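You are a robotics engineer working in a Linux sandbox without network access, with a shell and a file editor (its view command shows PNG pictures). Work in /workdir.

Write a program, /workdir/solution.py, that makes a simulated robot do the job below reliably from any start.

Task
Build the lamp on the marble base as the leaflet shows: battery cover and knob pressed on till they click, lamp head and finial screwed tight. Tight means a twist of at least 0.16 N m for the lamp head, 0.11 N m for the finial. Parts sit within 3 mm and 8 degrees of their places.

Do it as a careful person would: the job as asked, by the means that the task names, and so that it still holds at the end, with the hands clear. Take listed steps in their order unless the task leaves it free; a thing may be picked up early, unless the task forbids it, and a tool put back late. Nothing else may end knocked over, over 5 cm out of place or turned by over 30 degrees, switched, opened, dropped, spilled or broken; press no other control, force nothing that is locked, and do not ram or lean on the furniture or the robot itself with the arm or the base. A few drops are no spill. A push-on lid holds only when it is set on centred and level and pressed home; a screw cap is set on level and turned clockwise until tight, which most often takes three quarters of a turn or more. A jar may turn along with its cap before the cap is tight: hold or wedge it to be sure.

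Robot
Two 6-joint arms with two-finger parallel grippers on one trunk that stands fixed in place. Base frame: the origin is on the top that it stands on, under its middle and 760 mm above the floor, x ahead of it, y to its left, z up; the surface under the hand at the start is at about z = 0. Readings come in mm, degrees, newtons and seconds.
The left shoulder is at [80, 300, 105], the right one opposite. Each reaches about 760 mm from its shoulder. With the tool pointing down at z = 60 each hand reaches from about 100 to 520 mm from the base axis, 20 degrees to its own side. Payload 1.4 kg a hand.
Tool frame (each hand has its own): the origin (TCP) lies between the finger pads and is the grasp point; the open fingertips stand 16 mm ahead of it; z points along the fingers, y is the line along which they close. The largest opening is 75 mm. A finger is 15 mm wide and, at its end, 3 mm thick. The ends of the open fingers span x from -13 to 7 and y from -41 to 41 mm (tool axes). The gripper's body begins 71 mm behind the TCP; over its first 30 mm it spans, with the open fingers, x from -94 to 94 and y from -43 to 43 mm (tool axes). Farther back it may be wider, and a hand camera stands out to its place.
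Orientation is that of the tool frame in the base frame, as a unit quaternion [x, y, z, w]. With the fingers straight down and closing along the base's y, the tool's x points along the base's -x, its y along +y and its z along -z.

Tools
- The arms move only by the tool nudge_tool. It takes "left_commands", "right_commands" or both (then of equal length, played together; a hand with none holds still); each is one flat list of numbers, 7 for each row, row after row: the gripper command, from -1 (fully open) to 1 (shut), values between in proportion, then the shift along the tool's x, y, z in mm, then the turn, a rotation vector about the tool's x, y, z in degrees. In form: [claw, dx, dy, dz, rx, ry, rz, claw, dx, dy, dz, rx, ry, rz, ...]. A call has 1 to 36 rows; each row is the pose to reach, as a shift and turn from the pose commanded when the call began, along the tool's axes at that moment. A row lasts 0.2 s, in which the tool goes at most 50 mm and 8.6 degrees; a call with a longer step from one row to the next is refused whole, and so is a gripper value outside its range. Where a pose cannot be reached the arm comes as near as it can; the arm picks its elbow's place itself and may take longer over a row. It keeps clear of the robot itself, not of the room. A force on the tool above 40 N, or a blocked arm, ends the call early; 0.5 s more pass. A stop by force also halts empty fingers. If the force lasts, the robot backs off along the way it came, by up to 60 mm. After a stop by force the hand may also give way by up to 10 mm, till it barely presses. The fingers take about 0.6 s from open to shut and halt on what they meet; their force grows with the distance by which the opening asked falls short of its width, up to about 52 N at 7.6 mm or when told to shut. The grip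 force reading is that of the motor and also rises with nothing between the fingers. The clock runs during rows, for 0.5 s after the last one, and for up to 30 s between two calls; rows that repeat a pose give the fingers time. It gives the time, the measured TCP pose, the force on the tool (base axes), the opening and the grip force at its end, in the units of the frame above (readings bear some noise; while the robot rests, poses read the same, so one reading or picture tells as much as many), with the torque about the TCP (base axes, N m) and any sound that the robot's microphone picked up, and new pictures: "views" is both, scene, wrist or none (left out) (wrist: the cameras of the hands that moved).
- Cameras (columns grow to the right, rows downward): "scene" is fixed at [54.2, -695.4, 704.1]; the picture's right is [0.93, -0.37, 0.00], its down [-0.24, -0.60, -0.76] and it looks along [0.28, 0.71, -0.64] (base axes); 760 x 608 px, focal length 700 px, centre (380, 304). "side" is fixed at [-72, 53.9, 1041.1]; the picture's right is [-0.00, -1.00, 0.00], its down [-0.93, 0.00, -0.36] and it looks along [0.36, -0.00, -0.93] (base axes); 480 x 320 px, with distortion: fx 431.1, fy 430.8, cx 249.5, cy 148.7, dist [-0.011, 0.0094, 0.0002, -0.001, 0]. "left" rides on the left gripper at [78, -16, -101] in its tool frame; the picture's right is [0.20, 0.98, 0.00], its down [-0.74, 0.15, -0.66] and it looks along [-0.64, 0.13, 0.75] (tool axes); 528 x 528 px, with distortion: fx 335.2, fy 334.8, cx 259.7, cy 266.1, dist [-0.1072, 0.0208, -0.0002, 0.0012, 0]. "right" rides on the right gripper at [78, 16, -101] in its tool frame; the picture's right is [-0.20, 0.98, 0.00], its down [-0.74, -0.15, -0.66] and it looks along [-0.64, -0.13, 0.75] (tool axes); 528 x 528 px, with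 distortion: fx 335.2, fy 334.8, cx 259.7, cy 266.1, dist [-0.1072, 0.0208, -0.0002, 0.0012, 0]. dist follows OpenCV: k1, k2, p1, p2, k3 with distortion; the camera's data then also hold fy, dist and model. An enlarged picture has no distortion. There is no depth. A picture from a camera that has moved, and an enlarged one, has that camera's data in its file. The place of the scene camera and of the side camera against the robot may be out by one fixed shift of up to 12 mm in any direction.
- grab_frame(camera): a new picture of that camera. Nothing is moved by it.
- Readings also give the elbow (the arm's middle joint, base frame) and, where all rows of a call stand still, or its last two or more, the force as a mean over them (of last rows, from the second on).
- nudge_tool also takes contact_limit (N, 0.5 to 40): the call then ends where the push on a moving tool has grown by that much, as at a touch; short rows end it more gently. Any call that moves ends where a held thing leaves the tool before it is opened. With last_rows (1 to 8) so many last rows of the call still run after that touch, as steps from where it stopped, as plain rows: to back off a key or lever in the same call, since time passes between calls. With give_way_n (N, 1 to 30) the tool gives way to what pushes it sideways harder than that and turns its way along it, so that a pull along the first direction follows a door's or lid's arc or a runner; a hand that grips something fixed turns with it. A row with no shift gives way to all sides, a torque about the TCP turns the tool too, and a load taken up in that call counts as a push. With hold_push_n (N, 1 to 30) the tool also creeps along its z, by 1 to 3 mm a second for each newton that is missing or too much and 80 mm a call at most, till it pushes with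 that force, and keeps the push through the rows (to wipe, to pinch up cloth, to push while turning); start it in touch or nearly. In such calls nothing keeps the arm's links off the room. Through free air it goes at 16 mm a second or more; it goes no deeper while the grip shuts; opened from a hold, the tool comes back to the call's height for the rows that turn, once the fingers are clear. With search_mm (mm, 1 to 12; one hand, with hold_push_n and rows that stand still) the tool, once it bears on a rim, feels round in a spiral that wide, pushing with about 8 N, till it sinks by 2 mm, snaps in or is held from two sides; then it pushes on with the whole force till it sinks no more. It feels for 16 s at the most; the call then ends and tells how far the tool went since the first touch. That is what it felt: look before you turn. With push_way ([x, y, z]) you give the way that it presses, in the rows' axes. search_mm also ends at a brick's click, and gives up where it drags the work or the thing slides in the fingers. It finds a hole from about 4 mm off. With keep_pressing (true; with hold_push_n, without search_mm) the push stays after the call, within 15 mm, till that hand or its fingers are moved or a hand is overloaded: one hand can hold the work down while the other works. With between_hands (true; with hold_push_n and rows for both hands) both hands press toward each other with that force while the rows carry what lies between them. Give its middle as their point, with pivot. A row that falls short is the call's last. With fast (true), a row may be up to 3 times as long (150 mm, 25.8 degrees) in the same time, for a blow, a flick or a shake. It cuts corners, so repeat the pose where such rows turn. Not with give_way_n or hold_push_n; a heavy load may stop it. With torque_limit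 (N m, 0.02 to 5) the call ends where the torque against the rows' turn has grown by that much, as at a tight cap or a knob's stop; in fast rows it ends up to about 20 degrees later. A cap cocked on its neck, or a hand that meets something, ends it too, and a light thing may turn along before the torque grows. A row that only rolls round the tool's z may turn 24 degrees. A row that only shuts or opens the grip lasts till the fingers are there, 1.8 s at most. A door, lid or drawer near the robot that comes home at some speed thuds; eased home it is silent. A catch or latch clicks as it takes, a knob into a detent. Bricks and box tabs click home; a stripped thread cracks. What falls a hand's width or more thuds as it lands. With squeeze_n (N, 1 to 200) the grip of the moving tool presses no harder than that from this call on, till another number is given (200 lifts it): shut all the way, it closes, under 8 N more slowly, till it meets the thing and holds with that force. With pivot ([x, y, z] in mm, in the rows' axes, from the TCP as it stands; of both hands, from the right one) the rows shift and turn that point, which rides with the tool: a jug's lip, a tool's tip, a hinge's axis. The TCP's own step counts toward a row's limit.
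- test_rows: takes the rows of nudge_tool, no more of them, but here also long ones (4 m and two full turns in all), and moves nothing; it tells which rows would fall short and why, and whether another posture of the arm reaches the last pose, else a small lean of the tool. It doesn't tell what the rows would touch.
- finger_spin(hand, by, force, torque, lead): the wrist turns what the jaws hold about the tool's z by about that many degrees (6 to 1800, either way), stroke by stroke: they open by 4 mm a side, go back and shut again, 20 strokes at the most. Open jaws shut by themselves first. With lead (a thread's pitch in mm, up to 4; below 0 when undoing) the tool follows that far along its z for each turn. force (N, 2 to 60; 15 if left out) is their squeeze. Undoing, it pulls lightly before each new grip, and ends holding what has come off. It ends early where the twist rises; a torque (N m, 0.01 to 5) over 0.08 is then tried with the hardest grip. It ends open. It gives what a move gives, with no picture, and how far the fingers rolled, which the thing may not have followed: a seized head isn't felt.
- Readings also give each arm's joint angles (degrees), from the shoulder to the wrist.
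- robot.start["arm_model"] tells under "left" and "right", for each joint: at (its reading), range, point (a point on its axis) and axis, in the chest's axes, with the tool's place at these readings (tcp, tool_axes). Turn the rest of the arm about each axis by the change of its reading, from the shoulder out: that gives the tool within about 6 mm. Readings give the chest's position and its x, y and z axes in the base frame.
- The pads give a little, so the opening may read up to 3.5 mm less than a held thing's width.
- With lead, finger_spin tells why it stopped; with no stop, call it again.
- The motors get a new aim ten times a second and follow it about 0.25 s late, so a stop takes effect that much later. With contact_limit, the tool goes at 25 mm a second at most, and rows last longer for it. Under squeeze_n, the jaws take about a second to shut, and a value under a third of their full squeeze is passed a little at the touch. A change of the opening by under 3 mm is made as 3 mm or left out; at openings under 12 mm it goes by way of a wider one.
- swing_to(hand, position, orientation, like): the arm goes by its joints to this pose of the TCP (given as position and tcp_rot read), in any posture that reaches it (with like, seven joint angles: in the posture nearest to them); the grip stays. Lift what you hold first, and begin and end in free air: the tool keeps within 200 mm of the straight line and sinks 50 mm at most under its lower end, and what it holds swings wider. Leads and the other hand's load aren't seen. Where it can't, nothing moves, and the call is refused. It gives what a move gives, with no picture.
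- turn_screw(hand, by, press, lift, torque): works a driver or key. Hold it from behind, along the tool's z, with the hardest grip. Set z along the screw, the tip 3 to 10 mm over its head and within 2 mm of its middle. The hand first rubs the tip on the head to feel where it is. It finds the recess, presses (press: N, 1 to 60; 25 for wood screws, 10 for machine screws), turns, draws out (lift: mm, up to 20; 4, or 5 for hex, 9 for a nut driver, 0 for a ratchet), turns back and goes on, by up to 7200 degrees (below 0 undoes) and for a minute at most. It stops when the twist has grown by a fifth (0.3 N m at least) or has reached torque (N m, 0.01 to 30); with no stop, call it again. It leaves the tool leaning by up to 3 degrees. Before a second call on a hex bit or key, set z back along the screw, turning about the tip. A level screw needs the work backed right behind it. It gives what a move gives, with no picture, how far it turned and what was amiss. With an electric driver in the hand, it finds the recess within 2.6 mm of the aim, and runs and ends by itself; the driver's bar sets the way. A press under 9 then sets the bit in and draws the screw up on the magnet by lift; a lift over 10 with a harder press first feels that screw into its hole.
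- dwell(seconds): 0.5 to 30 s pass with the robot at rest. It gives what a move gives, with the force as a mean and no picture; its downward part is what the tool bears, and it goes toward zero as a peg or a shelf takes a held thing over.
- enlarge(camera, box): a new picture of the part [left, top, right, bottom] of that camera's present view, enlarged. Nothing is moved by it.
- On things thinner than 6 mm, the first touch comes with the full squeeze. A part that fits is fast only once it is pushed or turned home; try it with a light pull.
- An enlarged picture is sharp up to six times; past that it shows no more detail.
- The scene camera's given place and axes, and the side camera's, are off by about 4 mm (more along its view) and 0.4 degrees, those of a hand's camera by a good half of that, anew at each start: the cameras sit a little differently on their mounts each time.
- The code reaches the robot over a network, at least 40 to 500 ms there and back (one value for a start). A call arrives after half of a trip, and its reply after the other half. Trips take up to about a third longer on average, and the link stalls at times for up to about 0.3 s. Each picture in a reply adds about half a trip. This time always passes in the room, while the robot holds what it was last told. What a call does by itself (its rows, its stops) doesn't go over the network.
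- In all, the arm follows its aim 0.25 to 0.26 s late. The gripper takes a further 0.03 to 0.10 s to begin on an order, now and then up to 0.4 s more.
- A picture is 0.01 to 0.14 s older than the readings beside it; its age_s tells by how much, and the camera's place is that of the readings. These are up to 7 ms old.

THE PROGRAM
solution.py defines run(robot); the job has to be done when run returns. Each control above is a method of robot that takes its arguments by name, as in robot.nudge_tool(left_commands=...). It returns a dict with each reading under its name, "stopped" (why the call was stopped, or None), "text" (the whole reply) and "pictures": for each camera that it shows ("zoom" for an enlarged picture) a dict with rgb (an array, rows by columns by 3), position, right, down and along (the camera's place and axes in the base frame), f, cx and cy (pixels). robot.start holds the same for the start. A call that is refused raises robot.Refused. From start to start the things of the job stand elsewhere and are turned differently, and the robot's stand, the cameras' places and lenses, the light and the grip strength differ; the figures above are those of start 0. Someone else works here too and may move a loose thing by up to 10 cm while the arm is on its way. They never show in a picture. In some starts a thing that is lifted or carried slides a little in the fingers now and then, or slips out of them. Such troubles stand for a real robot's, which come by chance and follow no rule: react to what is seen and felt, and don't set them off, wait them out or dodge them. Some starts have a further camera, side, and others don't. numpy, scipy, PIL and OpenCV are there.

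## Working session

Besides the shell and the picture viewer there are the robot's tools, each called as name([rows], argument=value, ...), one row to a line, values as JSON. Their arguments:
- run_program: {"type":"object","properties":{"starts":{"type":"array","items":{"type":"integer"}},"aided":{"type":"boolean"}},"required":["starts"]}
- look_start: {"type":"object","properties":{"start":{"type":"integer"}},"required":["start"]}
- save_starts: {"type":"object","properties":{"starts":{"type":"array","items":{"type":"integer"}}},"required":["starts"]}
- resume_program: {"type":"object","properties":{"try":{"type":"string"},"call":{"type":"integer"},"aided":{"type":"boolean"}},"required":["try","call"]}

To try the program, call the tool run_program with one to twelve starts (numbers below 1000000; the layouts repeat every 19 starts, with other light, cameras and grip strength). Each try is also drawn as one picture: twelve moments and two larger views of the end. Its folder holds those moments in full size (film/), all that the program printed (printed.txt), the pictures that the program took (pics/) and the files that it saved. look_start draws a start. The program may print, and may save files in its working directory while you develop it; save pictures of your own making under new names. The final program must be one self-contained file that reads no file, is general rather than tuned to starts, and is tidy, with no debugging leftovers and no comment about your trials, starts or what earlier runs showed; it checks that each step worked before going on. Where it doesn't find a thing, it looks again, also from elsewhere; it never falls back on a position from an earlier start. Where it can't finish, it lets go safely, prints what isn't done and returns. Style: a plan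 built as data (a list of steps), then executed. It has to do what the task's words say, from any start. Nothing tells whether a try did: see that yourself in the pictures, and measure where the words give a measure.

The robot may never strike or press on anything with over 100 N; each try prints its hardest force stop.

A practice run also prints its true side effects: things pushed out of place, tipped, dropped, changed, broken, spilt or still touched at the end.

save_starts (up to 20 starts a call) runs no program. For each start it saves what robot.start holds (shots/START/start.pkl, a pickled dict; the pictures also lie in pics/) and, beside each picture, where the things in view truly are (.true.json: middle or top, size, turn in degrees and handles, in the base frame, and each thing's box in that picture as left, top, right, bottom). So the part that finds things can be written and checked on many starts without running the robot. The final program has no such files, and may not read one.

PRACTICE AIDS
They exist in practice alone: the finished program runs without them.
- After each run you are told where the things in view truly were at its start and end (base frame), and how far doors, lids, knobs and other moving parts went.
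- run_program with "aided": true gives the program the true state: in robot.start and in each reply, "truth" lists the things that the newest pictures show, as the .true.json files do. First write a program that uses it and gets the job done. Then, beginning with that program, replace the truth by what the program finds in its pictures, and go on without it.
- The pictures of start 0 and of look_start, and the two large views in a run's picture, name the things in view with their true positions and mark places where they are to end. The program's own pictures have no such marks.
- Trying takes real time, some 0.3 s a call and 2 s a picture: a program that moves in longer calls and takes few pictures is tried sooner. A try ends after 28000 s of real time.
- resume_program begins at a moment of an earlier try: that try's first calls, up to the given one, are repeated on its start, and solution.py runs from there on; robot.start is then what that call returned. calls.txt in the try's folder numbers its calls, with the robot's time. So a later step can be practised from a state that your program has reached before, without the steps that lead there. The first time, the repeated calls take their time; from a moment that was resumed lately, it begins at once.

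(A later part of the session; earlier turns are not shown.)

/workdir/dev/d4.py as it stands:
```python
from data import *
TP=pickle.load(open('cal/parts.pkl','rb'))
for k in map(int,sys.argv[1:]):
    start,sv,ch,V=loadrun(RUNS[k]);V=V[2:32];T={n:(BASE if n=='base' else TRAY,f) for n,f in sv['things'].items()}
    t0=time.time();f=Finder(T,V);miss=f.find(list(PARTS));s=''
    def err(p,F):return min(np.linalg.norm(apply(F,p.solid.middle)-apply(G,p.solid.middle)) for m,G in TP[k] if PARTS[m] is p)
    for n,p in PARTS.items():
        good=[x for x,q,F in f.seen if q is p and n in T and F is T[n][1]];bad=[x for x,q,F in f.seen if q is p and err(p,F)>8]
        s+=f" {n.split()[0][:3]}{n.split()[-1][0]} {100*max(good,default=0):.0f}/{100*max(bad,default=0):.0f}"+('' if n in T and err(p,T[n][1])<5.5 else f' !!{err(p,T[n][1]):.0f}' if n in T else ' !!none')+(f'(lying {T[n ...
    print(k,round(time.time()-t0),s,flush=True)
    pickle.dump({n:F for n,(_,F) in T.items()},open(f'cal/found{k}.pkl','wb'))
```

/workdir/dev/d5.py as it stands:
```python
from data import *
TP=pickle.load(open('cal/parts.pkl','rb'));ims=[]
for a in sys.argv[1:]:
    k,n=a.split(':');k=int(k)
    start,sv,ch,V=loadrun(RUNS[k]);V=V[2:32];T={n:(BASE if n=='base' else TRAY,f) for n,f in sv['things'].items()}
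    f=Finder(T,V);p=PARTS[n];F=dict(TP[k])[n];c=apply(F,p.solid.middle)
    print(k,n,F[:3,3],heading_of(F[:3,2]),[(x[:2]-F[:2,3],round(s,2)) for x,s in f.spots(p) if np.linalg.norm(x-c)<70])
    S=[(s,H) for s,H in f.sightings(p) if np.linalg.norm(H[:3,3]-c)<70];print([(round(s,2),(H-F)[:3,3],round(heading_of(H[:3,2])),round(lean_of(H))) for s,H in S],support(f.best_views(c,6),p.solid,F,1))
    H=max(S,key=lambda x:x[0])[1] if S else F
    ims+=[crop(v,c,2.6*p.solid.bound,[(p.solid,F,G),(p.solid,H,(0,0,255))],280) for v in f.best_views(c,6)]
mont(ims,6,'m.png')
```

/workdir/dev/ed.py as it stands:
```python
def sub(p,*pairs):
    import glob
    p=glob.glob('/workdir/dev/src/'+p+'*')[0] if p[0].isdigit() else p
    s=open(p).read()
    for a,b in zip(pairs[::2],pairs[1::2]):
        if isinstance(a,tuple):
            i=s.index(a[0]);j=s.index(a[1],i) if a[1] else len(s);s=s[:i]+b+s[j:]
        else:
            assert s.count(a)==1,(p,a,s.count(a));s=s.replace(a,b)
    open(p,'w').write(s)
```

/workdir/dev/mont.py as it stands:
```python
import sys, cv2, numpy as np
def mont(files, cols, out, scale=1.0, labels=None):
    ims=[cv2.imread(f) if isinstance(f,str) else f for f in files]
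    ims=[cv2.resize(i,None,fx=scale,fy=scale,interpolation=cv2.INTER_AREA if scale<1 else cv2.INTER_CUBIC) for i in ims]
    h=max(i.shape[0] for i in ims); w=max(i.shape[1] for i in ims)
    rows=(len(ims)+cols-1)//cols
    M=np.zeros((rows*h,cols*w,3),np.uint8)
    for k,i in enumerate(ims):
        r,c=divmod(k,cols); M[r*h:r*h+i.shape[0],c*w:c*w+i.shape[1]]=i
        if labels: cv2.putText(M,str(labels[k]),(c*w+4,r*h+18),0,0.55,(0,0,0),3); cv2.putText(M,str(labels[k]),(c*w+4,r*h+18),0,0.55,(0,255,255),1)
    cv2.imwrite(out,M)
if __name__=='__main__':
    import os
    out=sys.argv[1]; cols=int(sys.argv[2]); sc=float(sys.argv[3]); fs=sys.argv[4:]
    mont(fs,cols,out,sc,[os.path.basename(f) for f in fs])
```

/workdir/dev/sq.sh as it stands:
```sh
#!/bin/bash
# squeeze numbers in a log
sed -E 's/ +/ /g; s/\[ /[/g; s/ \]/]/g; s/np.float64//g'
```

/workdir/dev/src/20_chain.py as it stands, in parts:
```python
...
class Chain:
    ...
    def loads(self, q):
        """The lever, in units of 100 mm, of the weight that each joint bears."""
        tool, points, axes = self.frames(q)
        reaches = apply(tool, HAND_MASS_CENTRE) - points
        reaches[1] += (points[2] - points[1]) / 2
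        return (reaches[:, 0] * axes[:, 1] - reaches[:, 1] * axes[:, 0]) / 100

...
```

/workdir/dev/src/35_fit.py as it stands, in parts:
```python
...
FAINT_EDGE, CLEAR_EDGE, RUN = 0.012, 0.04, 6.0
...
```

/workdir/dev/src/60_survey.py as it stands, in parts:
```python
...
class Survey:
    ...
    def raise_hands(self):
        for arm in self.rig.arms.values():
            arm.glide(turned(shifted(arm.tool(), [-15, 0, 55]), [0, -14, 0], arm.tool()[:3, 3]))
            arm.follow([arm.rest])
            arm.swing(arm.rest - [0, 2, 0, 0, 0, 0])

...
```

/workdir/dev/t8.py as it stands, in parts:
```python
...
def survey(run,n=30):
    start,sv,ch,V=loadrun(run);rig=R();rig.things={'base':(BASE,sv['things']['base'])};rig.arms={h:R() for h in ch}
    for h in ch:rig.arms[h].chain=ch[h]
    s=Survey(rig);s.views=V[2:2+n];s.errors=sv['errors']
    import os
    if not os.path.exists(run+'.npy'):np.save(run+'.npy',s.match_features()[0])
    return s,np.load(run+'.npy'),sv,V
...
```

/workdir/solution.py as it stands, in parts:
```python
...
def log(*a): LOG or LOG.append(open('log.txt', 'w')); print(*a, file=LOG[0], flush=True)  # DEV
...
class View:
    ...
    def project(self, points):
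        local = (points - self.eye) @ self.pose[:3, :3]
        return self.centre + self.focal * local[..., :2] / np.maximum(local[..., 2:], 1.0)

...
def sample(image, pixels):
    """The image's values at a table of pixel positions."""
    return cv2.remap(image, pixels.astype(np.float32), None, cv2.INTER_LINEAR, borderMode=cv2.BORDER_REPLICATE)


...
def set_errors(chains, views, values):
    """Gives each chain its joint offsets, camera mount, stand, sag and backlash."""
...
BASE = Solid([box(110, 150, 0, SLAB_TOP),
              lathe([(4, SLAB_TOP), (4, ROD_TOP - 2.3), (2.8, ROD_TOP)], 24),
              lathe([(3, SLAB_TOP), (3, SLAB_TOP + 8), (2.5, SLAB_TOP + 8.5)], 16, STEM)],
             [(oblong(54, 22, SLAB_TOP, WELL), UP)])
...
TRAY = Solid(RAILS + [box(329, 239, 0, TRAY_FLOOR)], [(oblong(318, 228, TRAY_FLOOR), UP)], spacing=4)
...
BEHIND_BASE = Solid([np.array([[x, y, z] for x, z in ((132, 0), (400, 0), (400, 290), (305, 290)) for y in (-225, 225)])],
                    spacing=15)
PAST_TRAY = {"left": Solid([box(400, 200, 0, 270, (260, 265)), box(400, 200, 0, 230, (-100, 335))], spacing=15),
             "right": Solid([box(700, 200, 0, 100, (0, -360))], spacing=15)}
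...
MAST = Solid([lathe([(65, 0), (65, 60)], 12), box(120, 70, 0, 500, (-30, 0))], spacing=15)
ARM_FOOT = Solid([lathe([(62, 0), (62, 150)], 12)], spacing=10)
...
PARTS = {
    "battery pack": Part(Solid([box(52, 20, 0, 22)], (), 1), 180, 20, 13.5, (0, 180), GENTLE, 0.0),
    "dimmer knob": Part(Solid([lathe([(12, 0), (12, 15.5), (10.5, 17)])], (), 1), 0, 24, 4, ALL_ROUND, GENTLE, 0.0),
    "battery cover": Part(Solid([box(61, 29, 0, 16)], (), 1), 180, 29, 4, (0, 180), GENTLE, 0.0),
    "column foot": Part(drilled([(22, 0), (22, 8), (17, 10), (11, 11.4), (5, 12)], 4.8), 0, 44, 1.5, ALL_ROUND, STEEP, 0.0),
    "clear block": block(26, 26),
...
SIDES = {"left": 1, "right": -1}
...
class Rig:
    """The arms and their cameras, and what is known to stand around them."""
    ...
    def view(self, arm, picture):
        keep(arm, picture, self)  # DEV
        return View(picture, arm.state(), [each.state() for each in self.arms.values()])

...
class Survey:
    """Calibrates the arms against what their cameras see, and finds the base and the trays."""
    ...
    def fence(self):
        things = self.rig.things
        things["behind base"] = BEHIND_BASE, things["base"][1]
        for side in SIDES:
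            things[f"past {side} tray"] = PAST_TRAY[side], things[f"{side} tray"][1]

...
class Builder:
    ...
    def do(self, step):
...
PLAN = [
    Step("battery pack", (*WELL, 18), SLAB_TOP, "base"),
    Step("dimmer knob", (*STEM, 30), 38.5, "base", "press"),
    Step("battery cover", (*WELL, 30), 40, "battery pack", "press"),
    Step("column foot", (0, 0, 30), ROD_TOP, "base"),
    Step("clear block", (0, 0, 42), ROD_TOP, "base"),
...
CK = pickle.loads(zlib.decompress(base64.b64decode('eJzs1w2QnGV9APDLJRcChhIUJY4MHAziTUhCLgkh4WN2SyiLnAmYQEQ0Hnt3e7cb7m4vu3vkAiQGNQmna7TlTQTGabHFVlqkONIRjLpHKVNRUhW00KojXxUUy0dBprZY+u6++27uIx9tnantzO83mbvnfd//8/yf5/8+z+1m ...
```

```bash
cd /workdir/dev && export OMP_NUM_THREADS=1; python3 d5.py "11:battery pack" "8:dimmer knob" | ./sq.sh; tail -1 b.txt; timeout 400 python3 t16.py 6 2
```

```text
11 battery pack [304.65 297.73 5.] 0.0 [(array([-0.65, 3.27]), (0.51))]
[((0.71), array([-0.62, 3.43, -0.36]), -162, 1), ((0.7), array([-10.97, 1.87, 10.64]), 9, 90)] 0.5617395867357098
8 dimmer knob [260.32 285.29 5.] 0.0 [(array([-4.32, 0.71]), (0.73))]
[((0.46), array([-5.37, 2.19, -0.09]), -86, 1)] 0.34340976227892034
17 78  batp 0/33 dimk 59/45 batc 77/34 colf 86/38 cleb 46/30 ambb 64/0 greb 59/0 firr 82/54 secr 82/54 thir 73/54 redb 71/39 lamh 65/33 dift 70/36 laml 71/0 finf 65/59
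6 22  batp l15 14, dimk l8 12, batc l15 16, colf r40 9, cleb r40 11, firr r40 9, ambb r40 10, secr r40 10, greb r40 10, thir r40 10, redb r36 14, lamh r102 18, dift l42 12, laml l58 9, finf l44 14,
2 27  batp NONE(relay 24 l>l15), dimk l8 12, batc l15 16, colf r40 11, cleb r36 12, firr r40 10, ambb r40 10, secr r32 14, greb r40 11, thir r40 16, redb r40 10, lamh r102 16, dift l42 11, laml l58 9, finf l44 13,
```

View /workdir/dev/m.png

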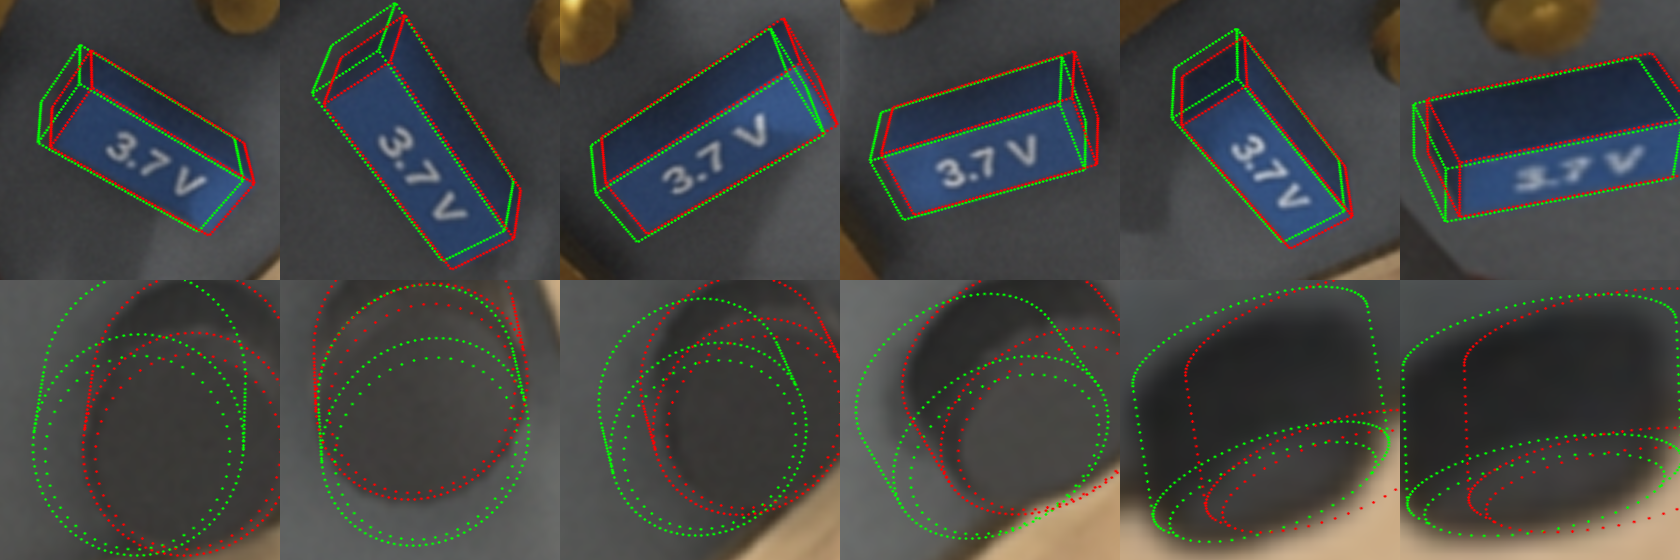

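```bash
cd /workdir/dev && python3 - <<'E'
from ed import sub
sub('58','''                printed += weights @ (sample(view.rgb, view.project(points)[None])[0, :, 0] > 135)
''','''                reds = sample(view.rgb, view.project(points)[None])[0, :, 0]
                printed += weights @ (reds > 1.3 * np.percentile(reds, 25) + 12)
''')
import pickle,collections
for k in range(19):
    r=('009' if k in(0,2,13) else '010' if k<10 else '011')+f'_start{k}'
    sv=pickle.load(open(f'/workdir/runs/{r}/survey.pkl','rb'));d=collections.defaultdict(list)
    for t in sv['truth']:d[t['name']].append((t.get('centre'),t.get('yaw')))
    for n,v in d.items():
        if len(v)>{'spacer ring':3}.get(n,1):print(k,n,v)
E
cat > harness.py <<'E'
import base64, zlib, traceback
class Spy:
    def __init__(s, r, start, n): s.r = r; s.start = start; s.Refused = r.Refused; s.n = n
    def __getattr__(s, name):
        def f(**k):
            s.n += 1; return getattr(s.r, name)(**k)
        return f
ARM_KEYS = 'q slack opening asked_opening command lag breakaway weight'.split()
def solid_of(n):
    return PARTS[n].solid if n in PARTS else {'base': BASE, 'mast': MAST, 'behind base': BEHIND_BASE}.get(n) or (ARM_FOOT if 'foot' in n else PAST_TRAY[n.split()[1]] if 'past' in n else TRAY)
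def snapshot(b, step, **more):
    rig = b.rig; n = rig.robot.n; start = rig.robot.start
    start = {**start, 'pictures': {c: {**p, 'rgb': np.zeros_like(p['rgb'])} for c, p in start['pictures'].items() if c in SIDES}}
    open(f'ck{n}.pkl', 'wb').write(zlib.compress(pickle.dumps(dict(start=start, errors=rig.errors, things={n: f for n, (_, f) in rig.things.items()}, step=step, calls=n, more=more, built=b.built, drift=b.drift,
                     arms={s: {**{k: getattr(a, k) for k in ARM_KEYS}, 'load': a.load and ([n for n in PARTS if PARTS[n].solid is a.load[0]][0], a.load[1])} for s, a in rig.arms.items()}))))
    log('CHECKPOINT', n, 'next step', step, list(more), 'wall', round(time.time() - T0), 'cpu', round(time.process_time()))
def restore(robot):
    if isinstance(CK, list):
        ck = min(CK, key=lambda c: np.abs(np.subtract(c['key'], robot.start['left_position'] + robot.start['right_position'])).sum())
        rig = Rig(Spy(robot, robot.start, 0))
    else:
        ck = CK; rig = Rig(Spy(robot, ck['start'], ck['calls']))
    s = Survey(rig); b = Builder(rig, s); rig.errors = s.errors = ck['errors']
    pickle.dump(rig.robot.start, open('start.pkl', 'wb'))
    set_errors(s.chains, [], rig.errors)
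    rig.things.update({n: (solid_of(n), f) for n, f in ck['things'].items()}); s.fence()
    if 'arms' in ck:
        b.built, b.drift = ck['built'], ck['drift']
        for side, a in rig.arms.items():
            for k in ARM_KEYS: setattr(a, k, ck['arms'][side][k])
            load = ck['arms'][side]['load']; a.load = load and (PARTS[load[0]].solid, load[1])
    else: s.raise_hands()
    return b, ck
T0 = time.time()
E
cat > build.py <<'E'
import glob,sys,re,base64,zlib,pickle
"""python3 dev/build.py [final | exp.py [checkpoint.pkl]]; without a checkpoint the 19 stored surveys are embedded"""
src=''.join(open(f).read() for f in sorted(glob.glob('/workdir/dev/src/*.py')))
arg=sys.argv[1] if len(sys.argv)>1 else ''
if arg=='final':
    src=''.join(l for l in src.splitlines(True) if not l.rstrip().endswith('# DEV'))
elif arg:
    src+='\n\n'+open('/workdir/dev/harness.py').read()+open('/workdir/dev/'+arg).read()
    if len(sys.argv)>2:raw=open(sys.argv[2],'rb').read();c=pickle.loads(zlib.decompress(raw));print('calls',c['calls'],'step',c['step'])
    else:
        L=[];ld=lambda f:pickle.load(open(f,'rb'))
        for k in range(19):
            st=ld('/workdir/runs/'+('009' if k in(0,2,13) else '010' if k<10 else '011')+f'_start{k}/start.pkl');T=ld(f'/workdir/dev/cal/found{k}.pkl')
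            T.setdefault('lampshade',dict(ld('/workdir/dev/cal/parts.pkl')[k])['lampshade'])
            L.append(dict(key=st['left_position']+st['right_position'],errors=ld(f'/workdir/dev/cal/{k}.pkl')[0],things=T,step=0,layout=k))
        raw=zlib.compress(pickle.dumps(L))
    src+='\nCK = pickle.loads(zlib.decompress(base64.b64decode(%r)))\n'%base64.b64encode(raw).decode()
compile(src,'solution.py','exec');open('/workdir/solution.py','w').write(src);print(len(src.splitlines()),'lines')
E
cat > e3.py <<'E'
JOBS = {6: [0, 1, 2], 2: [0, 1], 3: [3, 4, 5], 1: [11], 10: [1, 3]}
def run(robot):
    b, ck = restore(robot)
    try:
        for k in JOBS[ck['layout']]:
            log('STEP', PLAN[k].name); b.do(PLAN[k]); snapshot(b, k + 1)
    except Exception: log(traceback.format_exc()); print(traceback.format_exc()[-200:])
E
sleep 20; tail -1 b.txt; python3 build.py e3.py; export OMP_NUM_THREADS=1; python3 -c "import load"; (nohup sh -c "python3 d4.py 11; python3 t16.py 0 1 3 4 5 7 8 9 10 11 12 13 14 15 16 17 18" > a.txt 2>&1 &)
```

```text
0 lamp parts tray [([342.0, 276.0, 6.0], -84.0), ([404.0, -187.0, 6.0], -84.0)]
1 lamp parts tray [([319.0, 300.0, 6.0], -93.0), ([294.0, -169.0, 6.0], -93.0)]
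2 lamp parts tray [([344.0, 303.0, 6.0], -86.0), ([356.0, -175.0, 6.0], -89.0)]
3 lamp parts tray [([384.0, 253.0, 6.0], -97.0), ([321.0, -200.0, 6.0], -95.0)]
4 lamp parts tray [([360.0, -293.0, 6.0], -90.0), ([329.0, 162.0, 6.0], -87.0)]
5 lamp parts tray [([381.0, -268.0, 6.0], -86.0), ([338.0, 190.0, 6.0], -86.0)]
6 lamp parts tray [([346.0, 253.0, 6.0], -84.0), ([391.0, -212.0, 6.0], -84.0)]
7 lamp parts tray [([357.0, 275.0, 6.0], -96.0), ([345.0, -186.0, 6.0], -94.0)]
8 lamp parts tray [([365.0, -285.0, 6.0], -95.0), ([398.0, 174.0, 6.0], -93.0)]
9 lamp parts tray [([322.0, 351.0, 6.0], -83.0), ([379.0, -115.0, 6.0], -83.0)]
10 lamp parts tray [([373.0, -274.0, 6.0], -88.0), ([350.0, 190.0, 6.0], -87.0)]
11 lamp parts tray [([358.0, 247.0, 6.0], -84.0), ([384.0, -198.0, 6.0], -87.0)]
12 lamp parts tray [([368.0, 246.0, 6.0], -95.0), ([341.0, -219.0, 6.0], -94.0)]
13 lamp parts tray [([380.0, -325.0, 6.0], -84.0), ([332.0, 142.0, 6.0], -84.0)]
14 lamp parts tray [([414.0, -274.0, 6.0], -84.0), ([363.0, 193.0, 6.0], -84.0)]
15 lamp parts tray [([373.0, -241.0, 6.0], -88.0), ([354.0, 229.0, 6.0], -88.0)]
16 lampshade [([414.0, 205.0, 49.0], -92.0), ([405.0, 176.0, 49.0], -92.0)]
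16 lamp parts tray [([368.0, -248.0, 6.0], -89.0), ([339.0, 208.0, 6.0], -92.0)]
17 lamp parts tray [([366.0, 263.0, 6.0], -84.0), ([390.0, -202.0, 6.0], -86.0)]
18 lamp parts tray [([345.0, 243.0, 6.0], -96.0), ([325.0, -226.0, 6.0], -97.0)]
18 78  batp 0/23 dimk 38/30 batc 76/30 colf 84/36 cleb 47/26 ambb 63/0 greb 61/0 firr 82/51 secr 75/51 thir 75/51 redb 70/45 lamh 62/28 dift 78/22 laml 75/0 finf 63/55
1732 lines
```

run_program(starts=[6,2,3,1,10])

```text
start 6: the program ran to its end; ended at 193 s after 106 calls; force stops 0; side effects: none; picture: runs/013_start6/film.png
truly, at the start (base frame, mm): column foot middle [322.0, -214.0, 11.0], turned -92.0 degrees; clear block middle [357.0, -300.0, 18.0], turned 50.0 degrees; spacer ring middle [271.0, -244.0, 10.0], turned -106.0 degrees; amber block middle [504.0, -128.0, 17.0], turned -20.0 degrees; spacer ring middle [391.0, -162.0, 10.0], turned 77.0 degrees; green block middle [490.0, -280.0, 15.0], turned 104.0 degrees; spacer ring middle [348.0, -370.0, 5.0], turned -55.0 degrees; red bead middle [505.0, -337.0, 9.0], turned 119.0 degrees; battery pack middle [289.0, 302.0, 16.0], turned 9.0 degrees; diffuser tube middle [235.0, 171.0, 26.0], turned -84.0 degrees; lampshade middle [420.0, 278.0, 49.0], turned -87.0 degrees; battery cover middle [295.0, 218.0, 13.0], turned -177.0 degrees; dimmer knob middle [244.0, 331.0, 14.0], turned -83.0 degrees; lamp head middle [480.0, -211.0, 19.0], turned 17.0 degrees; finial middle [239.0, 390.0, 12.0], turned -28.0 degrees; lamp parts tray middle [346.0, 253.0, 6.0], turned -84.0 degrees
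truly, at the end (base frame, mm): column foot middle [322.0, -214.0, 11.0], turned -92.0 degrees; clear block middle [357.0, -300.0, 18.0], turned 50.0 degrees; spacer ring middle [271.0, -244.0, 10.0], turned -106.0 degrees; amber block middle [504.0, -128.0, 17.0], turned -20.0 degrees; spacer ring middle [391.0, -162.0, 10.0], turned 77.0 degrees; green block middle [490.0, -280.0, 15.0], turned 104.0 degrees; spacer ring middle [348.0, -370.0, 5.0], turned -55.0 degrees; red bead middle [505.0, -337.0, 9.0], turned 119.0 degrees; battery pack middle [407.0, -29.0, 34.0], turned -83.0 degrees; diffuser tube middle [235.0, 171.0, 26.0], turned -84.0 degrees; lampshade middle [420.0, 278.0, 49.0], turned -87.0 degrees; battery cover middle [408.0, -29.0, 40.0], turned -84.0 degrees; dimmer knob middle [396.0, 75.0, 41.0], turned -118.0 degrees; lamp head middle [480.0, -211.0, 19.0], turned 17.0 degrees; finial middle [239.0, 390.0, 12.0], turned -28.0 degrees; marble lamp base middle [402.0, 23.0, 85.0], turned -84.0 degrees

start 2: the program ran to its end; ended at 42 s after 16 calls; force stops 0; side effects: lamp battery is still touched; lamp diffuser is still touched; picture: runs/013_start2/film.png
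truly, at the start (base frame, mm): column foot middle [233.0, -160.0, 11.0], turned -169.0 degrees; clear block middle [316.0, -256.0, 18.0], turned -35.0 degrees; spacer ring middle [497.0, -228.0, 10.0], turned 134.0 degrees; amber block middle [464.0, -100.0, 17.0], turned -89.0 degrees; spacer ring middle [385.0, -308.0, 5.0], turned -91.0 degrees; green block middle [239.0, -227.0, 15.0], turned 174.0 degrees; spacer ring middle [216.0, -311.0, 5.0], turned 58.0 degrees; red bead middle [293.0, -105.0, 14.0], turned -119.0 degrees; battery pack middle [159.0, 442.0, 10.0], turned 117.0 degrees; diffuser tube middle [229.0, 225.0, 26.0], turned -86.0 degrees; lampshade middle [419.0, 309.0, 49.0], turned -86.0 degrees; battery cover middle [296.0, 248.0, 13.0], turned 2.0 degrees; dimmer knob middle [229.0, 279.0, 14.0], turned -170.0 degrees; lamp head middle [443.0, -181.0, 19.0], turned 8.0 degrees; finial middle [246.0, 331.0, 17.0], turned 112.0 degrees; lamp parts tray middle [344.0, 303.0, 6.0], turned -86.0 degrees
truly, at the end (base frame, mm): column foot middle [233.0, -160.0, 11.0], turned -169.0 degrees; clear block middle [316.0, -256.0, 18.0], turned -35.0 degrees; spacer ring middle [497.0, -228.0, 10.0], turned 134.0 degrees; amber block middle [464.0, -100.0, 17.0], turned -89.0 degrees; spacer ring middle [385.0, -308.0, 5.0], turned -91.0 degrees; green block middle [239.0, -227.0, 15.0], turned 174.0 degrees; spacer ring middle [216.0, -311.0, 5.0], turned 58.0 degrees; red bead middle [293.0, -105.0, 14.0], turned -119.0 degrees; battery pack middle [315.0, 160.0, 113.0], turned 48.0 degrees; diffuser tube middle [205.0, 169.0, 29.0], turned 127.0 degrees; lampshade middle [416.0, 306.0, 49.0], turned -86.0 degrees; battery cover middle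 [293.0, 244.0, 13.0], turned 2.0 degrees; dimmer knob middle [227.0, 275.0, 14.0], turned -170.0 degrees; lamp head middle [443.0, -181.0, 19.0], turned 8.0 degrees; finial middle [243.0, 328.0, 17.0], turned 112.0 degrees; marble lamp base middle [391.0, 71.0, 85.0], turned -86.0 degrees
d: {self.reply['stopped']}")
<run_path>.Trouble: the left arm was stopped: stopped in row 5 (left hand): the arm was blocked (forearm on something outside); the commanded pose is now the measured one

start 3: the program ran to its end; ended at 159 s after 92 calls; force stops 0; side effects: none; picture: runs/013_start3/film.png
truly, at the start (base frame, mm): column foot middle [212.0, -191.0, 11.0], turned -95.0 degrees; clear block middle [304.0, -139.0, 18.0], turned -42.0 degrees; spacer ring middle [302.0, -218.0, 10.0], turned 145.0 degrees; amber block middle [447.0, -140.0, 17.0], turned -50.0 degrees; spacer ring middle [453.0, -372.0, 5.0], turned 120.0 degrees; green block middle [233.0, -351.0, 10.0], turned 84.0 degrees; spacer ring middle [372.0, -131.0, 10.0], turned 28.0 degrees; red bead middle [177.0, -274.0, 14.0], turned -118.0 degrees; battery pack middle [254.0, 422.0, 11.0], turned 74.0 degrees; diffuser tube middle [270.0, 257.0, 26.0], turned 60.0 degrees; lampshade middle [457.0, 207.0, 49.0], turned -97.0 degrees; battery cover middle [326.0, 208.0, 13.0], turned -9.0 degrees; dimmer knob middle [247.0, 333.0, 14.0], turned -46.0 degrees; lamp head middle [369.0, -245.0, 19.0], turned -35.0 degrees; finial middle [336.0, 411.0, 12.0], turned -148.0 degrees; lamp parts tray middle [384.0, 253.0, 6.0], turned -97.0 degrees
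truly, at the end (base frame, mm): column foot middle [386.0, 16.0, 38.0], turned -130.0 degrees; clear block middle [509.0, 34.0, 13.0], turned 70.0 degrees; spacer ring middle [386.0, 16.0, 49.0], turned -163.0 degrees; amber block middle [447.0, -140.0, 17.0], turned -50.0 degrees; spacer ring middle [453.0, -372.0, 5.0], turned 120.0 degrees; green block middle [233.0, -351.0, 10.0], turned 84.0 degrees; spacer ring middle [372.0, -131.0, 10.0], turned 28.0 degrees; red bead middle [177.0, -274.0, 14.0], turned -118.0 degrees; battery pack middle [254.0, 422.0, 11.0], turned 74.0 degrees; diffuser tube middle [270.0, 257.0, 26.0], turned 60.0 degrees; lampshade middle [457.0, 207.0, 49.0], turned -97.0 degrees; battery cover middle [326.0, 208.0, 13.0], turned -9.0 degrees; dimmer knob middle [247.0, 333.0, 14.0], turned -46.0 degrees; lamp head middle [368.0, -246.0, 19.0], turned -66.0 degrees; finial middle [336.0, 411.0, 12.0], turned -148.0 degrees; marble lamp base middle [386.0, 16.0, 85.0], turned -97.0 degrees

start 1: the program ran to its end; ended at 79 s after 47 calls; force stops 0; side effects: none; picture: runs/013_start1/film.png
truly, at the start (base frame, mm): column foot middle [184.0, -163.0, 11.0], turned -93.0 degrees; clear block middle [234.0, -246.0, 18.0], turned -127.0 degrees; spacer ring middle [230.0, -317.0, 5.0], turned -37.0 degrees; amber block middle [408.0, -102.0, 17.0], turned -93.0 degrees; spacer ring middle [347.0, -162.0, 10.0], turned -38.0 degrees; green block middle [247.0, -82.0, 15.0], turned 20.0 degrees; spacer ring middle [359.0, -326.0, 5.0], turned -122.0 degrees; red bead middle [428.0, -260.0, 14.0], turned -72.0 degrees; battery pack middle [297.0, 384.0, 16.0], turned -9.0 degrees; diffuser tube middle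 [196.0, 237.0, 26.0], turned -93.0 degrees; lampshade middle [394.0, 296.0, 49.0], turned -93.0 degrees; battery cover middle [265.0, 251.0, 13.0], turned -5.0 degrees; dimmer knob middle [229.0, 453.0, 9.0], turned 99.0 degrees; lamp head middle [411.0, -162.0, 19.0], turned 25.0 degrees; finial middle [225.0, 335.0, 17.0], turned 98.0 degrees; lamp parts tray middle [319.0, 300.0, 6.0], turned -93.0 degrees
truly, at the end (base frame, mm): column foot middle [184.0, -163.0, 11.0], turned -93.0 degrees; clear block middle [234.0, -246.0, 18.0], turned -127.0 degrees; spacer ring middle [230.0, -317.0, 5.0], turned -37.0 degrees; amber block middle [408.0, -102.0, 17.0], turned -93.0 degrees; spacer ring middle [347.0, -162.0, 10.0], turned -38.0 degrees; green block middle [247.0, -82.0, 15.0], turned 20.0 degrees; spacer ring middle [359.0, -326.0, 5.0], turned -122.0 degrees; red bead middle [428.0, -260.0, 14.0], turned -72.0 degrees; battery pack middle [297.0, 384.0, 16.0], turned -9.0 degrees; lampshade middle [394.0, 296.0, 49.0], turned -93.0 degrees; battery cover middle [265.0, 251.0, 13.0], turned -5.0 degrees; dimmer knob middle [229.0, 453.0, 9.0], turned 99.0 degrees; lamp head middle [336.0, 64.0, 208.0], turned -111.0 degrees; finial middle [225.0, 335.0, 17.0], turned 98.0 degrees; marble lamp base middle [336.0, 64.0, 85.0], turned -93.0 degrees; lamp parts tray middle [294.0, -169.0, 6.0], turned -93.0 degrees

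start 10: the program ran to its end; ended at 157 s after 88 calls; force stops 0; side effects: none; picture: runs/013_start10/film.png
truly, at the start (base frame, mm): column foot middle [244.0, -289.0, 11.0], turned -160.0 degrees; clear block middle [335.0, -356.0, 18.0], turned -60.0 degrees; spacer ring middle [219.0, -420.0, 5.0], turned -126.0 degrees; amber block middle [471.0, -256.0, 17.0], turned 37.0 degrees; spacer ring middle [436.0, -322.0, 10.0], turned 170.0 degrees; green block middle [471.0, -417.0, 10.0], turned 40.0 degrees; spacer ring middle [284.0, -196.0, 10.0], turned -39.0 degrees; red bead middle [514.0, -351.0, 14.0], turned -72.0 degrees; battery pack middle [296.0, 242.0, 16.0], turned 6.0 degrees; diffuser tube middle [279.0, 338.0, 21.0], turned -120.0 degrees; lampshade middle [425.0, 194.0, 49.0], turned -87.0 degrees; battery cover middle [301.0, 135.0, 13.0], turned 1.0 degrees; dimmer knob middle [236.0, 124.0, 14.0], turned -141.0 degrees; lamp head middle [351.0, -262.0, 19.0], turned -86.0 degrees; finial middle [205.0, 172.0, 17.0], turned -28.0 degrees; lamp parts tray middle [373.0, -274.0, 6.0], turned -88.0 degrees
truly, at the end (base frame, mm): column foot middle [488.0, 27.0, 6.0], turned -129.0 degrees; clear block middle [335.0, -356.0, 18.0], turned -60.0 degrees; spacer ring middle [219.0, -420.0, 5.0], turned -126.0 degrees; amber block middle [471.0, -256.0, 17.0], turned 37.0 degrees; spacer ring middle [436.0, -322.0, 10.0], turned 170.0 degrees; green block middle [471.0, -417.0, 10.0], turned 40.0 degrees; spacer ring middle [284.0, -196.0, 10.0], turned -39.0 degrees; red bead middle [514.0, -351.0, 14.0], turned -72.0 degrees; battery pack middle [296.0, 242.0, 16.0], turned 6.0 degrees; diffuser tube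 middle [279.0, 338.0, 21.0], turned -120.0 degrees; lampshade middle [425.0, 194.0, 49.0], turned -87.0 degrees; battery cover middle [301.0, 135.0, 13.0], turned 1.0 degrees; dimmer knob middle [394.0, 14.0, 41.0], turned -52.0 degrees; lamp head middle [353.0, -262.0, 19.0], turned -54.0 degrees; finial middle [205.0, 172.0, 17.0], turned -28.0 degrees; marble lamp base middle [395.0, -38.0, 85.0], turned -88.0 degrees
```

```bash
cd /workdir/dev; cat > lg.sh <<'E'
#!/bin/bash
# digest of a log: lg.sh RUN [extra grep -v pattern]
awk '/^ +tap /{t++;next} /settle miss/{m=$0;next} /follow short|picture [0-9]/{next} /^ +send /{if($0!~/stopped|reach|sound|click|thud|crack/)next} {if(m){print "   ["t+0" taps]"m;m="";t=0} print}' /workdir/runs/$1/log.txt | /workdir/dev/sq.sh | sed -E "s/\{'left'.*//" | grep -vE "${2:-^$}" | cut -c1-${W:-210}
E
chmod +x lg.sh; ./lg.sh 013_start6; ./lg.sh 013_start3
```

```text
STEP battery pack
 way -14.074342420690376 ('left', 15, (-4.4)) relay -inf
 locate battery pack [-0.63 1.3 -0.4] [0. 0. 0.1] support 0.73
 locate battery pack [0.18 0.25 0.66] [0. 0. -0.02] support 0.73
 [2 taps] settle miss [-0.6 -0.08 -1.12 -0.04 0.25 -0.02]
 fingers left 26.3 19.4 16.0 [278.15 308.83 36.49] 
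 inspect battery pack [1.33 -0.01 -0.91] [-1.04 1.03 -0.05] held y 0.5 support 0.7
 anchor [-0.34 -0.63 0.] support 0.44
 anchor [-1.82 -1.76 0.] support 0.55
 measure [1.58 -0.55 -3.48] [-0.39 -0.42 -0.47] support [0.63 0.66] off [0.42 -3.27 30.69] lean 0.8 
 [0 taps] settle miss [-0.41 -0.27 -0.08 0.01 0.12 -0.13]
 anchor [-0.49 0.73 0.] support 0.5
 anchor [0.02 0.07 0.] support 0.57
 measure [0.36 -0.22 0.88] [-0.04 -0.43 0.17] support [0.67 0.69] off [0.77 -0.03 34.46] lean 0.5 
 [3 taps] settle miss [-0.24 -0.18 -2.06 -0.44 -0.1 -0.18]
 lowered [0.53 -0.13 7.72] wanted [0. 0. 0.]
 fingers left 58.3 27.4 0.0 [398.62 -23. 59.47] 
 anchor [0.15 1.98 -0.] support 0.42
 anchor [0.18 -0.14 0.] support 0.51
 CHECK battery pack [0.06 1.14 6.18] [2.05 -0.3 0.56] [(0.5), (0.74)]
CHECKPOINT 31 next step 1 [] wall 106 cpu 9
STEP dimmer knob
 way -12.206287553681204 ('left', 8, (-5.5)) relay -inf
 locate dimmer knob [0. 0.49 0.44] [0. 0. 0.] support 0.42
 locate dimmer knob [0.22 0.18 0.17] [0. 0. 0.] support 0.46
 [0 taps] settle miss [-1.09 0.33 -1.19 -0.22 0.47 0.12]
 fingers left 74.7 23.3 16.0 [234.07 337.65 27.32] 
 inspect dimmer knob [-0.46 -0.55 0.64] [-0.14 -0.27 0.02] held y 0.19 support 0.54
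 anchor [-1.7 -2.08 0.] support 0.44
 anchor [-1.74 -2. 0.] support 0.6
 measure [0.85 -1.44 -2.46] [-0.44 0.52 -0.] support [0.49 0.48] off [-0.39 -1.9 46.88] lean 0.8 
 [2 taps] settle miss [-0.37 -0.5 0.57 0.11 -0.12 0.14]
 anchor [0.12 0.46 -0.] support 0.49
 anchor [-0.01 -0.01 0.] support 0.61
 measure [0.53 0.51 0.31] [0.11 -0.03 0.02] support [0.48 0.43] off [1.02 0.89 41.74] lean 0.1 
 [3 taps] settle miss [0.01 0.02 0.13 0.32 -0.33 0.64]
 anchor [0.08 -0.32 -0.] support 0.5
 anchor [-0.01 0.01 0.] support 0.61
 measure [-0.46 -0.11 0.06] [-0.02 0.1 0.02] support [0.48 0.43] off [-0.48 -0.08 41.93] lean 0.5 
 [8 taps] settle miss [0.12 -0.51 -1.51 -0.18 -0.9 -0.39]
 lowered [0.43 0.99 2.19] wanted [0. -0. -0.]
 fingers left 118.4 22.8 39.8 [386.86 81.68 56.22] 
 press 5 [-0.65 0.89 1.57] [-0.12 -0.03 0.37] 
 press 10 [-1.34 0.82 0.27] [-0.15 0.19 0.37] 
 press 15 [-2.24 0.46 -0.77] [-0.16 0.44 0.33] 
 press 20 [-2.41 0.29 -2.57] [-0.18 0.65 0.21] 
 press 25 [-4.65 0.04 -4.51] [-0.23 1.1 0.21] 
 press 30 [-6. -0.07 -9.14] [-0.32 1.84 0.22] 
 press 35 [-6.52 -0.09 -13.25] [-0.38 2.39 0.22] 
 fingers left 131.4 30.7 0.0 [385.8 81.74 51.09] 
 anchor [-0.19 0.25 0.] support 0.64
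 anchor [0.03 0.16 0.] support 0.65
 CHECK dimmer knob [-0.36 -0.27 0.52] [0.56 -0.53 0.] [(0.49), (0.46)]
CHECKPOINT 74 next step 2 [] wall 292 cpu 21
STEP battery cover
 way -15.846837907620285 ('left', 15, (-4.4)) relay -inf
 locate battery cover [0.34 -0.31 -0.12] [-0. -0. -0.09] support 0.78
 locate battery cover [0.27 -0.46 0.22] [-0. -0. 0.17] support 0.8
 [0 taps] settle miss [-0.21 -0.66 -1.15 -0.25 -0.06 0.23]
 fingers left 147.1 28.8 17.4 [284.84 226.39 26.78] 
 inspect battery cover [0.05 0.24 0.07] [0.02 -0.45 0.06] held y 0.1 support 0.81
 anchor [-0.44 0.84 0.] support 0.45
 anchor [-1.92 -1.57 0.] support 0.6
 measure [0.95 0.29 -2.98] [-0.22 0.17 0.62] support [0.35 0.74] off [-2.56 1.34 46.22] lean 0.8 
 [1 taps] settle miss [0.29 -0.14 -0.98 -0. 0.09 -0.13]
 anchor [0.39 -1.49 -0.] support 0.45
 anchor [0.05 -0. 0.] support 0.61
 measure [0.22 -0.07 0.36] [0.05 0.07 -0.03] support [0.76 0.72] off [-0.06 0.08 44.84] lean 0.1 
 [3 taps] settle miss [-0.23 -0.04 -3.62 -0.19 0.09 -0.07]
 lowered [0.13 0.32 1.27] wanted [-0. 0. 0.]
 fingers left 177.5 28.3 39.5 [396.39 -22.94 55.28] 
 press 5 [-0.12 -0.33 1.] [-0.13 0.15 0.07] 
 press 10 [0.24 -0.86 0.2] [-0.27 0.06 -0.02] 
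 press 15 [0.59 -1.34 -1.14] [-0.43 -0.08 -0.02] 
 press 20 [1.27 -2.22 -3.3] [-0.71 -0.3 -0.02] 
 press 25 [2.4 -3.66 -5.86] [-1.08 -0.6 -0.01] 
 press 30 [2.66 -4.12 -8.18] [-1.34 -0.79 -0.1] 
 press 35 [3.24 -4.75 -12.79] [-1.79 -1.17 -0.11] 
 fingers left 190.3 36.2 0.1 [395.64 -21.95 51.1] 
 anchor [0.18 -1.1 -0.] support 0.66
 anchor [0.21 0.66 0.] support 0.51
 CHECK battery cover [-0.03 0.57 0.81] [-0.74 -0.08 -0.89] [(0.8), (0.71)]
CHECKPOINT 106 next step 3 [] wall 414 cpu 30
STEP column foot
 way -11.070597631806878 ('right', 40, (-5.7)) relay -inf
 locate column foot [0.4 -0.76 0.28] [0. 0. 0.] support 0.77
 locate column foot [0.67 -0.01 0.64] [0. 0. 0.] support 0.67
 [0 taps] settle miss [1.25 0.21 0.3 0.23 0.13 -0.2]
 fingers right 26.1 42.9 14.8 [218.28 -195.46 23.28] 
 inspect column foot [-0.1 0.95 -0.22] [-0.19 -0.19 0.14] held y -0.15 support 0.74
 anchor [-0.05 -1.45 -0.] support 0.66
 anchor [0.36 -1.71 0.] support 0.56
 measure [2.63 0.74 -2.68] [0.81 -0.91 -0.07] support [0.64 0.57] off [0.99 -0. 175.71] lean 0.4 
 [7 taps] settle miss [0.15 0.07 -0.08 -0.16 -0.21 -0.29]
 anchor [-0.06 0.1 -0.] support 0.73
 anchor [0.73 0.19 0.] support 0.59
 measure [-0.06 0.32 0.9] [0.24 -0.23 -0.05] support [0.62 0.51] off [-0.23 0.22 174.48] lean 0.4 
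 [4 taps] settle miss [-0.48 0.36 -0.2 0.4 -0.49 -0.08]
 lowered [1.06 -1.2 37.34] wanted [0. 0. 40.]
 fingers right 66.8 51.0 0.1 [387.75 17. 86.14] 
 anchor [-0.02 0.44 -0.] support 0.6
 anchor [-0.39 0.62 0.] support 0.45
 CHECK column foot [-0.2 -0.4 0.11] [0.33 -0.39 0.] [0.0, (0.66)]
CHECKPOINT 37 next step 4 [] wall 133 cpu 11
STEP clear block
 way -10.261940090349025 ('right', 40, (-4.7)) relay -inf
 locate clear block [-0.3 -0.02 -0.09] [0. 0. 0.38] support 0.51
 locate clear block [0.8 -0.37 0.37] [0. 0. -0.25] support 0.51
 [1 taps] settle miss [0.43 0.81 1.27 0.05 -0.35 0.03]
 fingers right 80.2 47.7 17.5 [307.23 -138.77 23.63] 
 inspect clear block [0.24 -0.39 -0.54] [-0.64 0.12 0.18] held y 0.0 support 0.38
 anchor [-0.29 0.24 -0.] support 0.6
 anchor [-0.1 -1.85 0.] support 0.61
 measure [0.46 0.18 -1.82] [0.03 -0.13 -0.27] support [0.11 0.34] off [-1.17 -1.01 177.33] lean 0.6 
 [3 taps] settle miss [-0.38 -0.49 -1.44 -0.1 0.16 0.47]
 anchor [0.32 -2.1 -0.] support 0.65
 anchor [-0.63 -0.88 0.] support 0.65
 measure [0.83 0.25 -1.18] [0.13 -0.12 0.03] support [0.1 0.35] off [1.12 0.86 173.77] lean 0.4 
 [2 taps] settle miss [-0.12 -0.13 0.22 -0.14 -0.1 0.67]
 anchor [-0.03 0.17 -0.] support 0.71
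 anchor [-0.5 -1.17 0.] support 0.63
 measure [-0.28 -0.41 -1.13] [-0.07 0.02 -0.3] support [0.11 0.35] off [-0.13 -0.29 172.14] lean 0.1 
 [3 taps] settle miss [-1.08 -0.14 -0.57 0.51 -0. 0.08]
 lowered [17.22 22.89 46.99] wanted [0. 0. 24.]
 fingers right 111.5 54.7 0.0 [394.97 23.84 92.23] 
 anchor [0.2 -1.38 -0.] support 0.62
 anchor [0.98 5.05 0.] support 0.53
 CHECK clear block [-2.71 -2.79 -6.86] [-0.27 0.38 23.23] [0.0, (0.15)]
CHECKPOINT 66 next step 5 [] wall 243 cpu 17
STEP first ring
 way -10.19771980768024 ('right', 40, (-4.9)) relay -inf
 locate first ring [0.11 0.33 -0.1] [-0. 0. -0.] support 0.69
 locate first ring [0.76 0.25 0.93] [0. 0. -0.] support 0.52
 [0 taps] settle miss [0.76 0.61 -0.62 -0.18 0.02 0.39]
 fingers right 126.9 22.8 14.8 [305.94 -213.13 23.86] 
 inspect first ring [0.01 -0.99 0.36] [-0.06 0.35 0.05] held y -0.23 support 0.42
 anchor [-0.22 -0.18 -0.] support 0.56
 anchor [0.33 -3.86 0.] support 0.42
 measure [1.2 1.87 -4.26] [0.36 -0.54 -0.01] support [0.15 0.67] off [1.13 3.9 181.31] lean 1.2 
 [1 taps] settle miss [0.14 0.19 -0.02 0.34 0.32 0.15]
 anchor [0.15 -0.68 -0.] support 0.68
 anchor [-0.24 -2.71 0.] support 0.45
 measure [0.7 -0.05 -3.11] [0.06 -0.63 0.02] support [0.18 0.66] off [0.58 -0.18 170.41] lean 1.0 
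 [7 taps] settle miss [-0.25 -0.21 0.96 0.51 0.12 0.69]
 lowered [0.25 -0.03 1.19] wanted [0. 0. -0.]
 fingers right 156.5 30.8 0.0 [386.92 18.95 94.38] 
 anchor [-0.08 0.65 -0.] support 0.59
 anchor [-0.12 0.12 -0.] support 0.38
 CHECK first ring [-1.93 1.02 -5.59] [0.02 0.01 0.] [0.0, (0.11)]
CHECKPOINT 92 next step 6 [] wall 334 cpu 24
```

```bash
cd /workdir/runs/013_start3 && ls v*.jpg | tr '\n' ' ' && python3 ../../dev/mont.py ../../dev/m.png 4 0.85 v00[5-9].jpg v010.jpg v01[89].jpg v02[5-8].jpg
```

```text
v002.jpg v003.jpg v004.jpg v005.jpg v006.jpg v007.jpg v008.jpg v009.jpg v010.jpg v011.jpg v012.jpg v013.jpg v014.jpg v015.jpg v016.jpg v017.jpg v018.jpg v019.jpg v020.jpg v021.jpg v022.jpg v023.jpg v024.jpg v025.jpg v026.jpg v027.jpg v028.jpg v029.jpg v030.jpg 
```

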